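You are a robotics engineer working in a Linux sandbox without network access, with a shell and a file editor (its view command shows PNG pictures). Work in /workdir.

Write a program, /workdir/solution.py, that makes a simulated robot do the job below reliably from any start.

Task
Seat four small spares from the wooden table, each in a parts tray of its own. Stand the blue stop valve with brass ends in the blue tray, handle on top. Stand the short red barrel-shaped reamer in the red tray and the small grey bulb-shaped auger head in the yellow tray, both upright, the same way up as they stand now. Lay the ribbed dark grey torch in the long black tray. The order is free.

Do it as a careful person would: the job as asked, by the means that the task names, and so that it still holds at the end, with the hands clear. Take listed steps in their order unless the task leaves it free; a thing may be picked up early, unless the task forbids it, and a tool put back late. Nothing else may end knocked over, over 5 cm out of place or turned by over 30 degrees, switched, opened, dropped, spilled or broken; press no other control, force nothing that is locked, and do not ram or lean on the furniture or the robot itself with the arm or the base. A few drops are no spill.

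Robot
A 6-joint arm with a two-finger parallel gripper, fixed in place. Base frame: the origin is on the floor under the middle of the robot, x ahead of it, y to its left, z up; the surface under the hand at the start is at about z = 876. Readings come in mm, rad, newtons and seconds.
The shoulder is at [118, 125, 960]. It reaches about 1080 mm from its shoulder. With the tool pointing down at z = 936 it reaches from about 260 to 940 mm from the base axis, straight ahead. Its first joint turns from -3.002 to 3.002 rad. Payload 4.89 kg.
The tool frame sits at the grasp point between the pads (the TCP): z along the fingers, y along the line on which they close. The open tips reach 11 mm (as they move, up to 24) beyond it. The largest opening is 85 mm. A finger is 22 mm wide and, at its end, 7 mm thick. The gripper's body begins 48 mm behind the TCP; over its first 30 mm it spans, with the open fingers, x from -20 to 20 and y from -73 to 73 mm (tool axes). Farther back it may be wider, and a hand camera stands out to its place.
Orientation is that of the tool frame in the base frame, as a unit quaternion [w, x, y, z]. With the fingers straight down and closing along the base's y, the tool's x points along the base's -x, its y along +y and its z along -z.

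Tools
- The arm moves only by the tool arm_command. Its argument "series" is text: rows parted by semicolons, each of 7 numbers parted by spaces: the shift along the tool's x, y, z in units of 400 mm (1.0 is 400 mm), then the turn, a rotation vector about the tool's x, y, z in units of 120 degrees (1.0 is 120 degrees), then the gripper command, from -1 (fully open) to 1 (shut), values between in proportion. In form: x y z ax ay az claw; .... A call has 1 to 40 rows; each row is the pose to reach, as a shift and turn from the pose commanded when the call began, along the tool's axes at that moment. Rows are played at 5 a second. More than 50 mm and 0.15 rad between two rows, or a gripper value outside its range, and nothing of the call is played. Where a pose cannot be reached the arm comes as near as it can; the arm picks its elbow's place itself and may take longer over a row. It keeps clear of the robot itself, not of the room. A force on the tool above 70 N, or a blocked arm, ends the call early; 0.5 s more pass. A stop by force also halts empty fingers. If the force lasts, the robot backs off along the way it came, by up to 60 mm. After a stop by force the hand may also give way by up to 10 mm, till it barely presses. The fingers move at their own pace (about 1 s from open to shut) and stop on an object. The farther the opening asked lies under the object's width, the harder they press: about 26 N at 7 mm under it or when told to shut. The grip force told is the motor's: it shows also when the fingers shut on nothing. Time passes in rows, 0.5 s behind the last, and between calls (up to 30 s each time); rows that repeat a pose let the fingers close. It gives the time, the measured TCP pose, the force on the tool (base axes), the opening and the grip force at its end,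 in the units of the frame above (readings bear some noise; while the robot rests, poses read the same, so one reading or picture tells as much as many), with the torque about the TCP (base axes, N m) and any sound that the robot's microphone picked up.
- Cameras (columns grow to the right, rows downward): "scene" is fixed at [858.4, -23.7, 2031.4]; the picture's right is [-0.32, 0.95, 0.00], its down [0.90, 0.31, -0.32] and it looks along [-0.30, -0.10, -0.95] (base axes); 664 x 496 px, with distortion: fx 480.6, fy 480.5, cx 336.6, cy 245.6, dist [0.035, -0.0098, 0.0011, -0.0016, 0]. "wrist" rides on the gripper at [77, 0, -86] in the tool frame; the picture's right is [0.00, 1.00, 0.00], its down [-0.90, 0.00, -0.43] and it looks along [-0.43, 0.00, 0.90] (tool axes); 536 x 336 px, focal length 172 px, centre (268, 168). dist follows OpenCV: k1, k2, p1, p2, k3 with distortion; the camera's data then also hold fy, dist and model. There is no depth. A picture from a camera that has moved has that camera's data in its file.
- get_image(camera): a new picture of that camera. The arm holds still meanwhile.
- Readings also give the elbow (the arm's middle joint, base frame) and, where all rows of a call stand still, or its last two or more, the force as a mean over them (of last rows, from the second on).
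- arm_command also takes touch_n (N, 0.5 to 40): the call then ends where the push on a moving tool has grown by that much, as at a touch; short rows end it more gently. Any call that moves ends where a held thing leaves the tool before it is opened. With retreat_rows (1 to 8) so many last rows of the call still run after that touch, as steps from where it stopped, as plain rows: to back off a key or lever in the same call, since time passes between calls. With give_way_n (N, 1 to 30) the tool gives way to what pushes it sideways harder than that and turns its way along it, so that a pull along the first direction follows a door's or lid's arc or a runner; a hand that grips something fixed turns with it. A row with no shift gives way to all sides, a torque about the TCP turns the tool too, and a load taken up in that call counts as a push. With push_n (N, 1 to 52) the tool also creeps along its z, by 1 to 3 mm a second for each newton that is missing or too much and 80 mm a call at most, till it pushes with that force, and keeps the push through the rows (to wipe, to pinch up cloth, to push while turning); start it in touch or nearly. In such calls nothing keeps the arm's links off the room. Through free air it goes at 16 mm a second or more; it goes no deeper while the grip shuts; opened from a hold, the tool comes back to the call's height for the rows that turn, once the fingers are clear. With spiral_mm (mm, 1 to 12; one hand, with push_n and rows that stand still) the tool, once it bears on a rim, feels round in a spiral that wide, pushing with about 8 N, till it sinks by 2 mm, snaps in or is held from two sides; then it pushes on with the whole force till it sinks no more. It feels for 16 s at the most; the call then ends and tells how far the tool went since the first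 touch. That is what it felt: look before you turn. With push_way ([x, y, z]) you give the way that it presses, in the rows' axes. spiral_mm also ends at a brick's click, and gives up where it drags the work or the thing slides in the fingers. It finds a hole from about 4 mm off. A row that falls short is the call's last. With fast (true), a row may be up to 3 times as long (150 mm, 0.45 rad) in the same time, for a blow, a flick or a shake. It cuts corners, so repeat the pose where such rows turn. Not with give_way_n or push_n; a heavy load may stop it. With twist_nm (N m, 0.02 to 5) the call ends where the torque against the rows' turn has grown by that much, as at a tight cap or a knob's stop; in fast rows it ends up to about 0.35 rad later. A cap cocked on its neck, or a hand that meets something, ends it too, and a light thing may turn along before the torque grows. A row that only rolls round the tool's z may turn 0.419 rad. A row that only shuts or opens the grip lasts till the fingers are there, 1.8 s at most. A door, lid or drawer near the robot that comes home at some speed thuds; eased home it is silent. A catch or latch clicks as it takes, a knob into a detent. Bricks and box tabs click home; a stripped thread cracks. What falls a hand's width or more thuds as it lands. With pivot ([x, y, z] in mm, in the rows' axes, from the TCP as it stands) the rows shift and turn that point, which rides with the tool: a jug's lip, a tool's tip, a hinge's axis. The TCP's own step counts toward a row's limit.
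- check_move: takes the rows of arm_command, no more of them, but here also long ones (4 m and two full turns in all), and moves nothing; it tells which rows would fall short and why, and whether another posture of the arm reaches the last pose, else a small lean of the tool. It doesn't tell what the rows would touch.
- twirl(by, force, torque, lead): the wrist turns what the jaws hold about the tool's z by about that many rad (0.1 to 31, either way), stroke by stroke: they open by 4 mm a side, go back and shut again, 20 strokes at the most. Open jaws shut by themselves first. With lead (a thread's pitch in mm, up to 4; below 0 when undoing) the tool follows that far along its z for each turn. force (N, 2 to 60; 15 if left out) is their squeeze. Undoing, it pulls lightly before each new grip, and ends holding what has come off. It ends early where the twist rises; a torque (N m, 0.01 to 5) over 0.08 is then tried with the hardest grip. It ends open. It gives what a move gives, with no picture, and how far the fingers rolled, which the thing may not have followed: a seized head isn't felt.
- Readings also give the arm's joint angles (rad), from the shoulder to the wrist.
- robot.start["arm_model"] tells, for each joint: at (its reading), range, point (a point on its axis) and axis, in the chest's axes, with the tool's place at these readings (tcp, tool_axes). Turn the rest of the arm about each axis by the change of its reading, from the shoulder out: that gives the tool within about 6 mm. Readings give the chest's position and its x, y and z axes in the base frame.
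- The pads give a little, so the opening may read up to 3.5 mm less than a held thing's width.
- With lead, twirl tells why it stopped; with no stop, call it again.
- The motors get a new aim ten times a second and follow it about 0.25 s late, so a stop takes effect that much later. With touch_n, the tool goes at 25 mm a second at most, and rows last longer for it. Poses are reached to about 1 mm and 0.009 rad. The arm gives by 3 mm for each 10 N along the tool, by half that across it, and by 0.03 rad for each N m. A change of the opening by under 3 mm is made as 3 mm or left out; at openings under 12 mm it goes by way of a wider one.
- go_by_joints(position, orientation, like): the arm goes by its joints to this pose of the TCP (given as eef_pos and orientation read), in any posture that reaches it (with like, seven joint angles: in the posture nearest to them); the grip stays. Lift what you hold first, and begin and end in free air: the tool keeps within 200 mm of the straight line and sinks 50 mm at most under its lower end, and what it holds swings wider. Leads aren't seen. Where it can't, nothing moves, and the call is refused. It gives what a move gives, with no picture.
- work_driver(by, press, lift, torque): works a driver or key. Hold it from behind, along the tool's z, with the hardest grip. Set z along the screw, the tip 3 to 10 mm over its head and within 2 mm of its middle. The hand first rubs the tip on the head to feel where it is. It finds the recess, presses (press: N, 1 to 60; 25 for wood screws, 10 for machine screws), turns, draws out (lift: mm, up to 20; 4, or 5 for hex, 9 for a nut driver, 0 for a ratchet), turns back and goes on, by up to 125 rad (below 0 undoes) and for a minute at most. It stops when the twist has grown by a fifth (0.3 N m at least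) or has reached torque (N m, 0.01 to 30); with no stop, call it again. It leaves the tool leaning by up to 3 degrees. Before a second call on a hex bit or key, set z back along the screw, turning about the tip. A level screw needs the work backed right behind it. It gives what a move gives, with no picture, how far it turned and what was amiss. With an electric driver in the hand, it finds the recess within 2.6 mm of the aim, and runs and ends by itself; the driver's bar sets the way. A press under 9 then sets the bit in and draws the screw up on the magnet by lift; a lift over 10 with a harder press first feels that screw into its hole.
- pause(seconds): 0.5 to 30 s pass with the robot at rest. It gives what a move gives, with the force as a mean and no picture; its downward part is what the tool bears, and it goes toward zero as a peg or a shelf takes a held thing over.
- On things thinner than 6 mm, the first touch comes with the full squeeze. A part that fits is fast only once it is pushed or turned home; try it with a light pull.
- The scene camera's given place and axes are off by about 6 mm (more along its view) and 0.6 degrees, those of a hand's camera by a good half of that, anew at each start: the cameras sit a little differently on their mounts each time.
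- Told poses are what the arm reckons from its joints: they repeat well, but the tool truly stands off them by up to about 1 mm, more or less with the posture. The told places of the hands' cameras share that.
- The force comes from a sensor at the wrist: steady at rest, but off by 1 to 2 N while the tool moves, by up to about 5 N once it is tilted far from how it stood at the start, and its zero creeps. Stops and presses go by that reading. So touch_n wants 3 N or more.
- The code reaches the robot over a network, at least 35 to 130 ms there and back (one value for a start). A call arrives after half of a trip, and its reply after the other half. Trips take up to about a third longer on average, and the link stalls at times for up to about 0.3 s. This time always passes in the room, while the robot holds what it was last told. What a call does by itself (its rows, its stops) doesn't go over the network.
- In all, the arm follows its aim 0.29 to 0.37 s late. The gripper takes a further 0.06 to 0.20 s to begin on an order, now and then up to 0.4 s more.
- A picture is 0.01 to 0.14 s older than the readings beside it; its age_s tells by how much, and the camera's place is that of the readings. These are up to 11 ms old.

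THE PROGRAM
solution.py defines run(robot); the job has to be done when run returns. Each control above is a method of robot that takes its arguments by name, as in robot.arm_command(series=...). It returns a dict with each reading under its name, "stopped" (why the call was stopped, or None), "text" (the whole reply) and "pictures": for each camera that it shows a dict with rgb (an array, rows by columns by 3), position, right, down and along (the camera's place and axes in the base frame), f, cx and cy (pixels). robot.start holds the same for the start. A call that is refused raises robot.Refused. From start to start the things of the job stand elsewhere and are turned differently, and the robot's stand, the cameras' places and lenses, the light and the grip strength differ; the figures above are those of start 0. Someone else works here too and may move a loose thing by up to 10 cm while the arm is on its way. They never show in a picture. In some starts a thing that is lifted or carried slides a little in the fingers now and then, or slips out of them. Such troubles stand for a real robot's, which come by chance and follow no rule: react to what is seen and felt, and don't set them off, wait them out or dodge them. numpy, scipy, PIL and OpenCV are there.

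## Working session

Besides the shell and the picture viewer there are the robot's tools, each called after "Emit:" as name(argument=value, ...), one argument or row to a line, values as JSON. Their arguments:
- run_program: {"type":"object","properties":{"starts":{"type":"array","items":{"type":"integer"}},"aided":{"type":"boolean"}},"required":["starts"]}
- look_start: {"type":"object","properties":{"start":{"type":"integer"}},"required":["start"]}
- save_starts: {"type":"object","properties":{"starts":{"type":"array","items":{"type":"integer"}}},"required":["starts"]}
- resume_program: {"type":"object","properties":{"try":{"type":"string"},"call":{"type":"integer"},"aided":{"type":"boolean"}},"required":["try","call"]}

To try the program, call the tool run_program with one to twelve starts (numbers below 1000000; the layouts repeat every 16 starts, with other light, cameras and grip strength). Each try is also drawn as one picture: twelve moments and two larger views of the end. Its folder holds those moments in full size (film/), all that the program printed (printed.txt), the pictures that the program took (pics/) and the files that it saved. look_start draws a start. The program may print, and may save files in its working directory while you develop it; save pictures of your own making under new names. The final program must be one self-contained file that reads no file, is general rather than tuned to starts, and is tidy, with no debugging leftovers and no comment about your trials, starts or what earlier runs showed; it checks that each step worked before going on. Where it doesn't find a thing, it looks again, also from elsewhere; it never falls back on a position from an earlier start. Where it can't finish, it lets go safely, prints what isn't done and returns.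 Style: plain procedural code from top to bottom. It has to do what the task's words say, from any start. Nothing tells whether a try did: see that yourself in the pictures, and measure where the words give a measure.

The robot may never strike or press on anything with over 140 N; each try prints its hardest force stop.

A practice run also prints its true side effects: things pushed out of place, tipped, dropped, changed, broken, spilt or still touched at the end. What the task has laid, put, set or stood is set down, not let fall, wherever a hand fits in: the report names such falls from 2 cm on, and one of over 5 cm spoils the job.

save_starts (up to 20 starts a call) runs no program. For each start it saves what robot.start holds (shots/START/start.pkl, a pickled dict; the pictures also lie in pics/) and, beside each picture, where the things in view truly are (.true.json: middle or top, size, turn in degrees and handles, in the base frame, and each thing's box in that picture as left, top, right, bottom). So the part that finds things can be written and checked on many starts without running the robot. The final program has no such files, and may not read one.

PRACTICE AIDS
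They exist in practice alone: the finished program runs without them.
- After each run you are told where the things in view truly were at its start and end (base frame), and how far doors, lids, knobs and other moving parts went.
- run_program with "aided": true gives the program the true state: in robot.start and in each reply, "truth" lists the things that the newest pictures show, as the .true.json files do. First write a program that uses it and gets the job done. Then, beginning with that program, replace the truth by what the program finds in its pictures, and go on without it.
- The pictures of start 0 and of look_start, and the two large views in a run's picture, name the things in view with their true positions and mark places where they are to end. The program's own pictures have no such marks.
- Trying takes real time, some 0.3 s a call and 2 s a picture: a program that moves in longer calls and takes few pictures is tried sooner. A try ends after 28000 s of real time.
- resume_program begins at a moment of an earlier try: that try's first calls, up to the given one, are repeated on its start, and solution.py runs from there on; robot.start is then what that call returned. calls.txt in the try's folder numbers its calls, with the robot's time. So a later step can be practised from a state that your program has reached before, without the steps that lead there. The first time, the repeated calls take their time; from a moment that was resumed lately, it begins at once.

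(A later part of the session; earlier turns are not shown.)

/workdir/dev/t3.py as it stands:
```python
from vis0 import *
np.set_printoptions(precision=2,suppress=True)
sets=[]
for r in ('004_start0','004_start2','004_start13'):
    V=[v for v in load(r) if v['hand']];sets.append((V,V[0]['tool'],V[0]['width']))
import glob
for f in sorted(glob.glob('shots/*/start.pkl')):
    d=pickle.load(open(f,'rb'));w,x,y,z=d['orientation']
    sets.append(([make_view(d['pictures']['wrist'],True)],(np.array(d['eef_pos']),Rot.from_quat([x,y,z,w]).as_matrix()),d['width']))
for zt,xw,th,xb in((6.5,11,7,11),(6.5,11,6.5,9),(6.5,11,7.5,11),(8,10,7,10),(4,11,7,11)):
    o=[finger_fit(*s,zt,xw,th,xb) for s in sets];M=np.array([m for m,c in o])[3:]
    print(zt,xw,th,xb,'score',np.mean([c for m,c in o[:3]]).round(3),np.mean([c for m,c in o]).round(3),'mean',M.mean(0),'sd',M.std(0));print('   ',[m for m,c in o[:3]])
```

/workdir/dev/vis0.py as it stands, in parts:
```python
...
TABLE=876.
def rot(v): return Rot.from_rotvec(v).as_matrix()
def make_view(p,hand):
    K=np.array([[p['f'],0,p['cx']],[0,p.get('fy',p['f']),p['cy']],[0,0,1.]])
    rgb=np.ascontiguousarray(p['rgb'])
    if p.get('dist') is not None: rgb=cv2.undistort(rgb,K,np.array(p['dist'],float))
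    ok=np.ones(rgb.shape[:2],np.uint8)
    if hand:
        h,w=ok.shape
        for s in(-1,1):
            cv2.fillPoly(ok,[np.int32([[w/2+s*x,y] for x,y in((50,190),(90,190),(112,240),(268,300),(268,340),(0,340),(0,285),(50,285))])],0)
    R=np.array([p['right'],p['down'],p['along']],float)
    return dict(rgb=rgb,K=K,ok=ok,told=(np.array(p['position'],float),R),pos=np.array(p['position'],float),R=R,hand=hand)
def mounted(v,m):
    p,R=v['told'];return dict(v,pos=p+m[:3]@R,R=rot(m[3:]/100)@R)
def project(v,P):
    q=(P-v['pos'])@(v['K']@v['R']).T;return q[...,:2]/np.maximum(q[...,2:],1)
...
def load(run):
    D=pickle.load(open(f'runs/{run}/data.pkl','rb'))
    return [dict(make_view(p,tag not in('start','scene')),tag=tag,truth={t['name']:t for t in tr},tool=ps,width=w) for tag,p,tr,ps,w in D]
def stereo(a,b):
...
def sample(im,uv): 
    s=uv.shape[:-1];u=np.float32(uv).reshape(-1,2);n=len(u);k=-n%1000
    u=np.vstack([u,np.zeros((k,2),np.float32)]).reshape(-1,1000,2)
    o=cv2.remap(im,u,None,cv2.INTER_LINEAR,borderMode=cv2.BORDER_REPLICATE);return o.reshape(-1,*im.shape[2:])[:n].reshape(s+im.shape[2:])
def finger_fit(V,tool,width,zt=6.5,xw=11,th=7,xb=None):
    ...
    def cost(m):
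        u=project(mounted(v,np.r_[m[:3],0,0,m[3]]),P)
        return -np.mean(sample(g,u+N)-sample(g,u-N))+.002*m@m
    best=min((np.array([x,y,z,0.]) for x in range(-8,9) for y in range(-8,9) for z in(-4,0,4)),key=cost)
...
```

Emit:
save_starts(
  starts=[16,17,18,19,20,21,22,23,24,25,26,27,28,29,30,31,32,33,34,35],
)

```text
shots/16: start.pkl, pics/000_scene.true.json, pics/000_wrist.true.json
shots/17: start.pkl, pics/000_scene.true.json, pics/000_wrist.true.json
shots/18: start.pkl, pics/000_scene.true.json, pics/000_wrist.true.json
shots/19: start.pkl, pics/000_scene.true.json, pics/000_wrist.true.json
shots/20: start.pkl, pics/000_scene.true.json, pics/000_wrist.true.json
shots/21: start.pkl, pics/000_scene.true.json, pics/000_wrist.true.json
shots/22: start.pkl, pics/000_scene.true.json, pics/000_wrist.true.json
shots/23: start.pkl, pics/000_scene.true.json, pics/000_wrist.true.json
shots/24: start.pkl, pics/000_scene.true.json, pics/000_wrist.true.json
shots/25: start.pkl, pics/000_scene.true.json, pics/000_wrist.true.json
shots/26: start.pkl, pics/000_scene.true.json, pics/000_wrist.true.json
shots/27: start.pkl, pics/000_scene.true.json, pics/000_wrist.true.json
shots/28: start.pkl, pics/000_scene.true.json, pics/000_wrist.true.json
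shots/29: start.pkl, pics/000_scene.true.json, pics/000_wrist.true.json
shots/30: start.pkl, pics/000_scene.true.json, pics/000_wrist.true.json
shots/31: start.pkl, pics/000_scene.true.json, pics/000_wrist.true.json
shots/32: start.pkl, pics/000_scene.true.json, pics/000_wrist.true.json
shots/33: start.pkl, pics/000_scene.true.json, pics/000_wrist.true.json
shots/34: start.pkl, pics/000_scene.true.json, pics/000_wrist.true.json
shots/35: start.pkl, pics/000_scene.true.json, pics/000_wrist.true.json
```

```bash
cd /workdir; sed -i "s/K=np.array(\[\[p\['f'\],0,p\['cx'\]\],\[0,p.get('fy',p\['f'\]),p\['cy'\]\]/K=np.array([[p['f'],0,p['cx']-.5],[0,p.get('fy',p['f']),p['cy']-.5]/; s/+.002\*m@m/+.003*m[:3]@m[:3]+.3*m[3]**2/" dev/vis0.py; python3 - <<'E'
s=open('/workdir/dev/t3.py').read()
s=s[:s.index('for zt,xw')]+'''
for zt,xw,th,xb in((8,10,7,10),(8,9.5,6.5,9.5),(8,10,6.5,9),(9,9,6.5,9),(8,10,6,8),(10,9,6.5,9),(10,8,6.5,8),(11,8,7,8)):
    o=[finger_fit(*s,zt,xw,th,xb) for s in sets];M=np.array([m for m,c in o]);C=np.array([c for m,c in o]);k=(C>2.3)
    print(zt,xw,th,xb,'score',np.mean(C[:3]).round(3),np.mean(C).round(3),k.sum(),'mean',M[k].mean(0),'med',np.median(M[k],0),'sd',M[k].std(0));print('   ',*[m[:3] for m,c in o[:3]])
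'''
open('/workdir/dev/t3.py','w').write(s)
E
python3 dev/t3.py; python3 - <<'E'
import json
for s in range(16,36):
    a,b=[{t['name']:t.get('centre',t.get('top')) for t in json.load(open(f'/workdir/shots/{k}/pics/000_scene.true.json'))['things']} for k in (s,s%16)]
    print(s,all(a[n]==b[n] for n in a if n in b),end='; ')
E
```

```text
8 10 7 10 score 2.852 2.905 30 mean [ 0.7  -0.11 -2.03  0.    0.    0.  ] med [ 0.69 -0.36 -1.57  0.    0.   -0.03] sd [1.66 2.07 3.52 0.   0.   0.17]
    [ 0.44 -3.14 -1.16] [ 0.79 -3.09  1.08] [ 2.78 -0.94 -0.97]
8 9.5 6.5 9.5 score 2.878 2.835 28 mean [ 0.74  0.02 -1.99  0.    0.   -0.01] med [ 0.74  0.11 -1.94  0.    0.   -0.01] sd [1.7  2.01 3.16 0.   0.   0.15]
    [ 0.42 -2.75 -1.2 ] [ 0.73 -2.91  0.62] [ 2.71 -0.65 -1.33]
8 10 6.5 9 score 2.872 2.807 27 mean [ 0.73 -0.42 -1.99  0.    0.   -0.  ] med [ 0.71 -0.18 -1.58  0.    0.   -0.01] sd [1.74 2.05 2.97 0.   0.   0.15]
    [ 0.43 -3.22 -1.5 ] [ 0.74 -3.34  0.43] [ 2.65 -1.12 -1.49]
9 9 6.5 9 score 2.774 2.828 30 mean [ 0.71 -0.23 -1.94  0.    0.    0.01] med [ 0.7  -0.24 -2.24  0.    0.    0.  ] sd [1.66 2.   3.44 0.   0.   0.16]
    [ 0.41 -2.82 -0.49] [ 0.68 -3.17  0.9 ] [ 2.69 -0.77 -0.64]
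8 10 6 8 score 2.745 2.664 24 mean [ 0.64 -0.99 -2.03  0.    0.    0.02] med [ 0.68 -0.98 -2.14  0.    0.   -0.02] sd [1.68 1.92 2.52 0.   0.   0.18]
    [ 0.43 -3.38 -2.18] [ 0.67 -3.56 -0.11] [ 2.72 -1.26 -2.1 ]
10 9 6.5 9 score 2.768 2.84 30 mean [ 0.7  -0.67 -1.09  0.    0.    0.03] med [ 0.69 -0.67 -1.23  0.    0.   -0.  ] sd [1.66 2.01 3.42 0.   0.   0.17]
    [ 0.46 -3.36  0.04] [ 0.69 -3.56  1.96] [ 2.68 -1.17  0.27]
10 8 6.5 8 score 2.362 2.644 29 mean [ 0.57 -1.98 -1.61  0.    0.    0.  ] med [ 0.72 -2.29 -1.84  0.    0.    0.01] sd [1.57 2.12 3.38 0.   0.   0.08]
    [ 0.39 -3.37 -0.82] [ 0.78 -6.09  1.39] [ 2.68 -1.18 -0.56]
11 8 7 8 score 2.249 2.501 26 mean [ 0.57 -1.82 -0.83  0.    0.    0.04] med [ 0.76 -1.89 -0.77  0.    0.    0.01] sd [1.7  1.99 3.13 0.   0.   0.12]
    [ 0.48 -3.65  0.38] [ 0.84 -3.05  3.25] [ 2.73 -1.51  0.64]
16 True; 17 True; 18 False; 19 False; 20 False; 21 True; 22 False; 23 True; 24 True; 25 False; 26 False; 27 True; 28 True; 29 False; 30 False; 31 True; 32 True; 33 False; 34 True; 35 False; 
```

```bash
cd /workdir; python3 - <<'E'
import json
for s in (18,19,20,22,25,26,29,30,33,35):
    a,b=[{t['name']:t.get('centre',t.get('top')) for t in json.load(open(f'/workdir/shots/{k}/pics/000_scene.true.json'))['things']} for k in (s,s%16)]
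    print(s,{tuple(int(x-y) for x,y in zip(a[n],b[n])) for n in a if n in b})
E
cat > dev/t4.py <<'E'
from vis0 import *
import sys
def loadcal(r):
    V=[v for v in load(r) if v['hand']];m,_=finger_fit(V,V[0]['tool'],V[0]['width']-.8,9,9.3,7,9.3);return [mounted(v,m) for v in V]
def rev(axis,org,prof):
    a=np.linspace(0,2*np.pi,24,endpoint=False);e=np.eye(3);u,w=e[(axis+1)%3],e[(axis+2)%3]
    rings=[np.array(org)+s*e[axis]+r*(np.cos(a)[:,None]*u+np.sin(a)[:,None]*w) for s,r in prof]
    return [np.vstack(p) for p in zip(rings,rings[1:])]
def box(lo,hi): return [np.array([[x,y,z] for x in(lo[0],hi[0]) for y in(lo[1],hi[1]) for z in(lo[2],hi[2])],float)]
exec(open('dev/models.py').read())
def overlay(v,n,S=300,h=70):
    t=v['truth'][n];c=np.array(t['centre']);R=rot([0,0,np.radians(t['yaw'])])
    if n=='inspection torch': R=R@rot([0,np.radians(TT),0]);o=c
    else: o=np.r_[c[:2],TABLE]
    u=project(v,c+[0,0,12*(n=='blue stop valve')]);k=S/2/((42 if n in('auger head','hand reamer') else h)*172/np.linalg.norm(c-v['pos']))
    M=np.array([[k,0,S/2-u[0]*k],[0,k,S/2-u[1]*k]]);im=cv2.warpAffine(v['rgb'][...,::-1],M,(S,S),flags=cv2.INTER_CUBIC).copy()
    im=(255*(im/255.)**.8).astype(np.uint8)
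    for grp in MOD[n]:
        m=np.zeros((S,S),np.uint8)
        for p in grp: cv2.fillConvexPoly(m,cv2.convexHull(np.int32(((project(v,p@R.T+o)-u)*k+S/2)*8)),1,shift=3)
        for cn in cv2.findContours(m,cv2.RETR_EXTERNAL,cv2.CHAIN_APPROX_NONE)[0]:
            for q in cn[::3,0]: im[q[1],q[0]]=(0,255,0)
    return im
if __name__=='__main__':
    A=loadcal('002_start0');B=loadcal('004_start2');C=loadcal('004_start0')
    rows=[]
    for n in sys.argv[1:]:
        n=[k for k in MOD if n in k][0]
        vs=[v for v in A if v['tag'].startswith(n)][-2:]+[v for v in B if v['tag']==n][-1:]+[v for v in C if v['tag']==n][-1:]
        rows.append(np.hstack([overlay(v,n,380) for v in vs]))
    cv2.imwrite('pics/a.png',np.vstack(rows))
E
cat > dev/models.py <<'E'
TT=-4
MOD={'auger head':[rev(2,(0,0,0),[(0,10),(8,15),(16,18.5),(24,19.5),(32,18),(42,13.5),(52,8.5),(58,7),(68,6.5)]),rev(2,(0,0,0),[(68,6.5),(68,6.5)])],
'hand reamer':[rev(2,(0,0,0),[(0,22),(6,25),(44,25),(50,22)]),rev(2,(0,0,0),[(50,20),(50,20)])],
'blue stop valve':[rev(0,(0,0,21.5),[(-28,19),(28,19)])+rev(2,(0,0,0),[(21,14),(58,14)])+rev(2,(0,0,0),[(63,13),(76,13)])+box((-25,-7,76),(25,7,92)),rev(0,(0,0,21.5),[(-45,21.5),(-28,21.5)])+rev(0,(0,0,21.5),[(28,21.5),(45,21.5)])],
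'inspection torch':[rev(0,(0,0,0),[(-55,16),(25,16),(25,20),(55,20)])]}
E
sed -i "s/for tag,p,tr,ps,w in D\]/for tag,p,tr,ps,w in [(tuple(d)+(85.3,))[:5] for d in D]]/" dev/vis0.py
python3 dev/t4.py auger reamer valve torch
```

```text
18 {(0, 0, 0), (0, 0, -6)}
19 {(0, 0, 0), (0, 0, 6)}
20 {(0, 0, 0), (0, 0, -6)}
22 {(0, 0, 0), (0, 0, 6)}
25 {(0, 0, 0), (0, 0, -6)}
26 {(0, 0, 0), (0, 0, 6)}
29 {(0, 0, 0), (0, 0, -6)}
30 {(0, 0, 0), (0, 0, -6)}
33 {(0, 0, 0), (0, 0, 6)}
35 {(0, 0, 0), (0, 0, 6)}
```

View /workdir/pics/a.png

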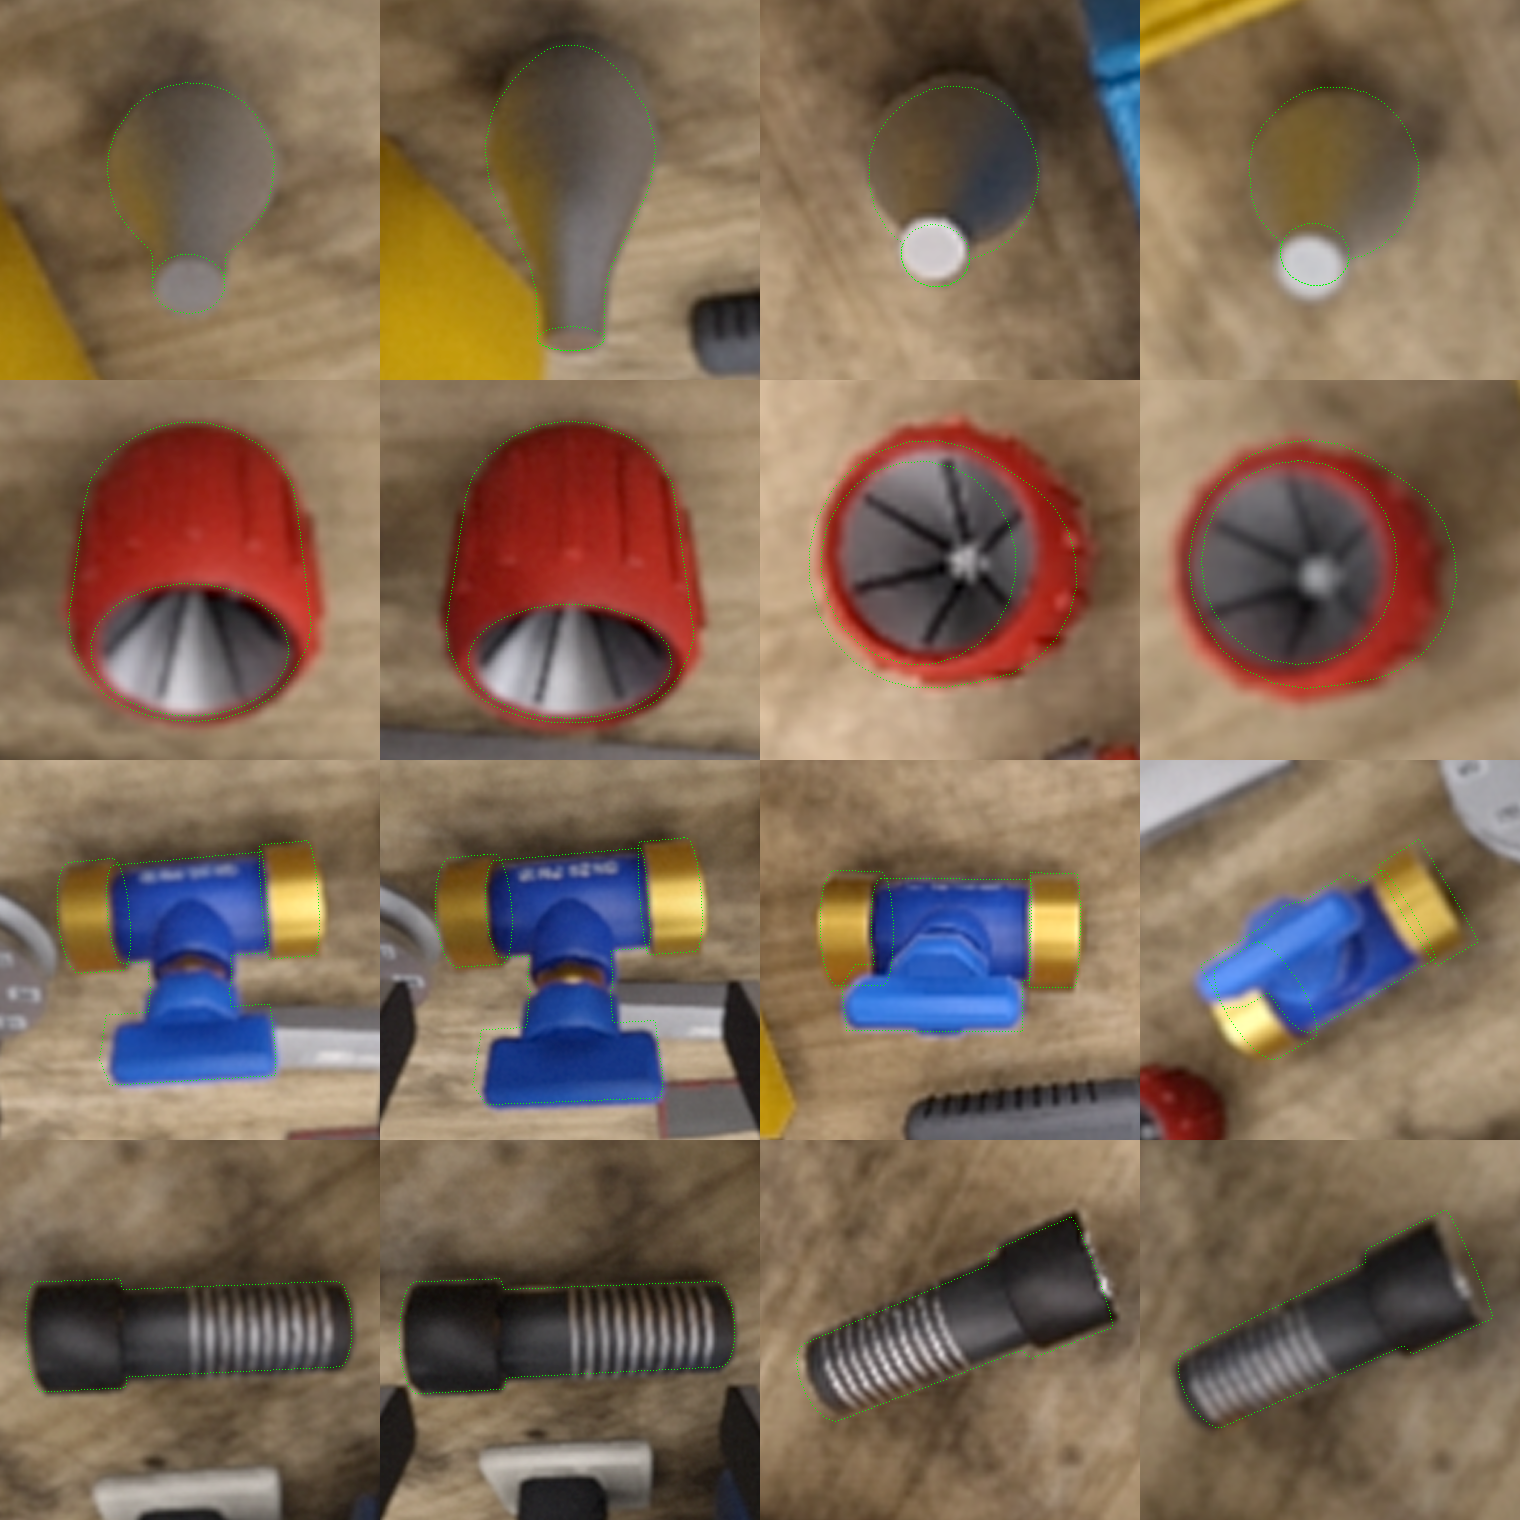

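```bash
cd /workdir; cat > dev/t5.py <<'E'
from vis0 import *
import json
np.set_printoptions(precision=2,suppress=True,linewidth=200)
def feat(rgb):
    l=np.log(rgb.astype(np.float32)+8);return np.stack([l[...,1],l[...,0]-l[...,1],l[...,2]-l[...,1]],-1)
out={}
for s in range(36):
  d=pickle.load(open(f'shots/{s}/start.pkl','rb'))
  for cam in('scene','wrist'):
    v=make_view(d['pictures'][cam],cam=='wrist');F=feat(v['rgb'])
    T={t['name']:t for t in json.load(open(f'shots/{s}/pics/000_scene.true.json'))['things']}
    dy=T['25 mm weld cap bin']['top'][1]+130
    g=np.stack(np.meshgrid(np.linspace(-1,1,9),np.linspace(-1,1,9),[0]),-1).reshape(-1,3)
    for n,c,r in (('wood',[660,-100+dy,876],60),('blue',[420,-130+dy,880],40),('red',[420,110+dy,880],40),('yellow',[670,-370+dy,880],40),('black',[430,-450+dy,912],40),('paper',[645,70+dy,876],20)):
        u=project(v,np.array(c)+g*r)
        if (u>0).all() and (u<v['ok'].shape[::-1]).all() and sample(v['ok'],u).all(): out.setdefault((cam,n),[]).append(np.median(sample(F,u),0))
for k,a in sorted(out.items()): print(k,len(a),*np.percentile(a,[5,50,95],axis=0))
for r in('004_start0','004_start2','004_start13'):
  for v in load(r)[-8::2][:3]+load(r)[-10:-9]:
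    n=v['tag'];t=v['truth'][n];R=rot([0,0,np.radians(t['yaw'])]);o=np.r_[t['centre'][:2],876];F=feat(cv2.blur(v['rgb'],(3,3)))
    pts={'hand reamer':dict(rim=[[23,0,48],[-23,0,48],[0,23,48],[0,-23,48]],cone=[[10,0,40],[-10,0,40],[0,10,40]]),'blue stop valve':dict(handle=[[0,0,92]],body=[[22,12,36],[-22,-12,36],[22,-12,36]],brass=[[37,8,42],[-37,-8,42],[37,-8,42],[-37,8,42]]),'inspection torch':dict(head=[[40,0,40]],mid=[[12,0,35]],ribs=[[-25,0,34]]),'auger head':dict(disc=[[0,0,68]],body=[[13,0,40],[-13,0,40],[0,13,40]])}[n]
    print(n[:12],*[(k,np.median(sample(F,project(v,np.array(p)@R.T+o)),0)) for k,p in pts.items()])
E
python3 dev/t5.py | sed 's/array//g; s/, dtype=float32//g'; ls runs/004_start0/film | head -20; python3 -c "
import cv2;im=cv2.imread('runs/004_start0/film.png');print(im.shape)"
```

```text
('scene', 'black') 36 [ 3.69 -0.02  0.02] [3.99 0.02 0.06] [4.36 0.07 0.1 ]
('scene', 'blue') 36 [ 4.79 -1.1   0.35] [ 4.89 -0.87  0.4 ] [ 4.97 -0.65  0.44]
('scene', 'paper') 36 [ 5.36 -0.02 -0.02] [ 5.47  0.01 -0.  ] [5.54 0.05 0.02]
('scene', 'red') 36 [ 4.2   0.93 -0.15] [ 4.38  1.   -0.11] [ 4.51  1.11 -0.07]
('scene', 'wood') 36 [ 4.86  0.11 -0.29] [ 4.95  0.14 -0.26] [ 5.07  0.19 -0.22]
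('scene', 'yellow') 36 [ 5.06  0.2  -1.93] [ 5.16  0.24 -1.6 ] [ 5.23  0.28 -1.35]
('wrist', 'black') 20 [ 3.58 -0.    0.02] [3.82 0.02 0.07] [3.96 0.09 0.1 ]
('wrist', 'blue') 35 [ 4.75 -1.47  0.37] [ 4.89 -1.02  0.42] [ 5.03 -0.83  0.46]
('wrist', 'paper') 30 [ 5.36 -0.01 -0.03] [ 5.47  0.01 -0.  ] [5.57 0.05 0.03]
('wrist', 'red') 36 [ 3.83  1.   -0.25] [ 4.26  1.11 -0.14] [4.4  1.33 0.08]
('wrist', 'wood') 11 [ 4.85  0.12 -0.28] [ 4.96  0.15 -0.26] [ 4.99  0.19 -0.23]
('wrist', 'yellow') 28 [ 4.91  0.22 -2.5 ] [ 5.13  0.26 -2.38] [ 5.28  0.29 -1.89]
blue stop va ('handle', ([ 4.71, -0.69,  0.68])) ('body', ([4.39, 0.14, 0.23])) ('brass', ([ 4.87,  0.15, -0.71]))
inspection t ('head', ([3.52, 0.03, 0.04])) ('mid', ([3.72, 0.02, 0.06])) ('ribs', ([4.32, 0.01, 0.04]))
auger head ('disc', ([5.14, 0.02, 0.01])) ('body', ([ 4.48,  0.13, -0.17]))
hand reamer ('rim', ([ 4.01,  0.72, -0.16])) ('cone', ([3.82, 0.  , 0.05]))
blue stop va ('handle', ([ 4.75, -0.58,  0.63])) ('body', ([ 3.69, -0.63,  1.06])) ('brass', ([ 4.97,  0.27, -0.98]))
inspection t ('head', ([3.73, 0.07, 0.01])) ('mid', ([3.96, 0.06, 0.03])) ('ribs', ([4.5 , 0.06, 0.  ]))
auger head ('disc', ([5.07, 0.04, 0.01])) ('body', ([4.38, 0.05, 0.  ]))
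hand reamer ('rim', ([ 4.  ,  0.99, -0.21])) ('cone', ([3.82, 0.06, 0.04]))
blue stop va ('handle', ([ 4.7 , -0.62,  0.61])) ('body', ([ 4.2 , -0.61,  0.78])) ('brass', ([ 4.87,  0.25, -0.79]))
inspection t ('head', ([3.82, 0.03, 0.01])) ('mid', ([4.01, 0.02, 0.02])) ('ribs', ([ 4.67,  0.04, -0.  ]))
auger head ('disc', ([ 5.09,  0.03, -0.01])) ('body', ([4.65, 0.02, 0.  ]))
hand reamer ('rim', ([ 3.65,  1.23, -0.25])) ('cone', ([3.71, 0.05, 0.02]))
00_0s.png
01_7s.png
02_14s.png
03_20s.png
04_25s.png
05_30s.png
06_31s.png
07_36s.png
08_42s.png
09_50s.png
10_56s.png
11_57s.png
(1000, 1280, 3)
```

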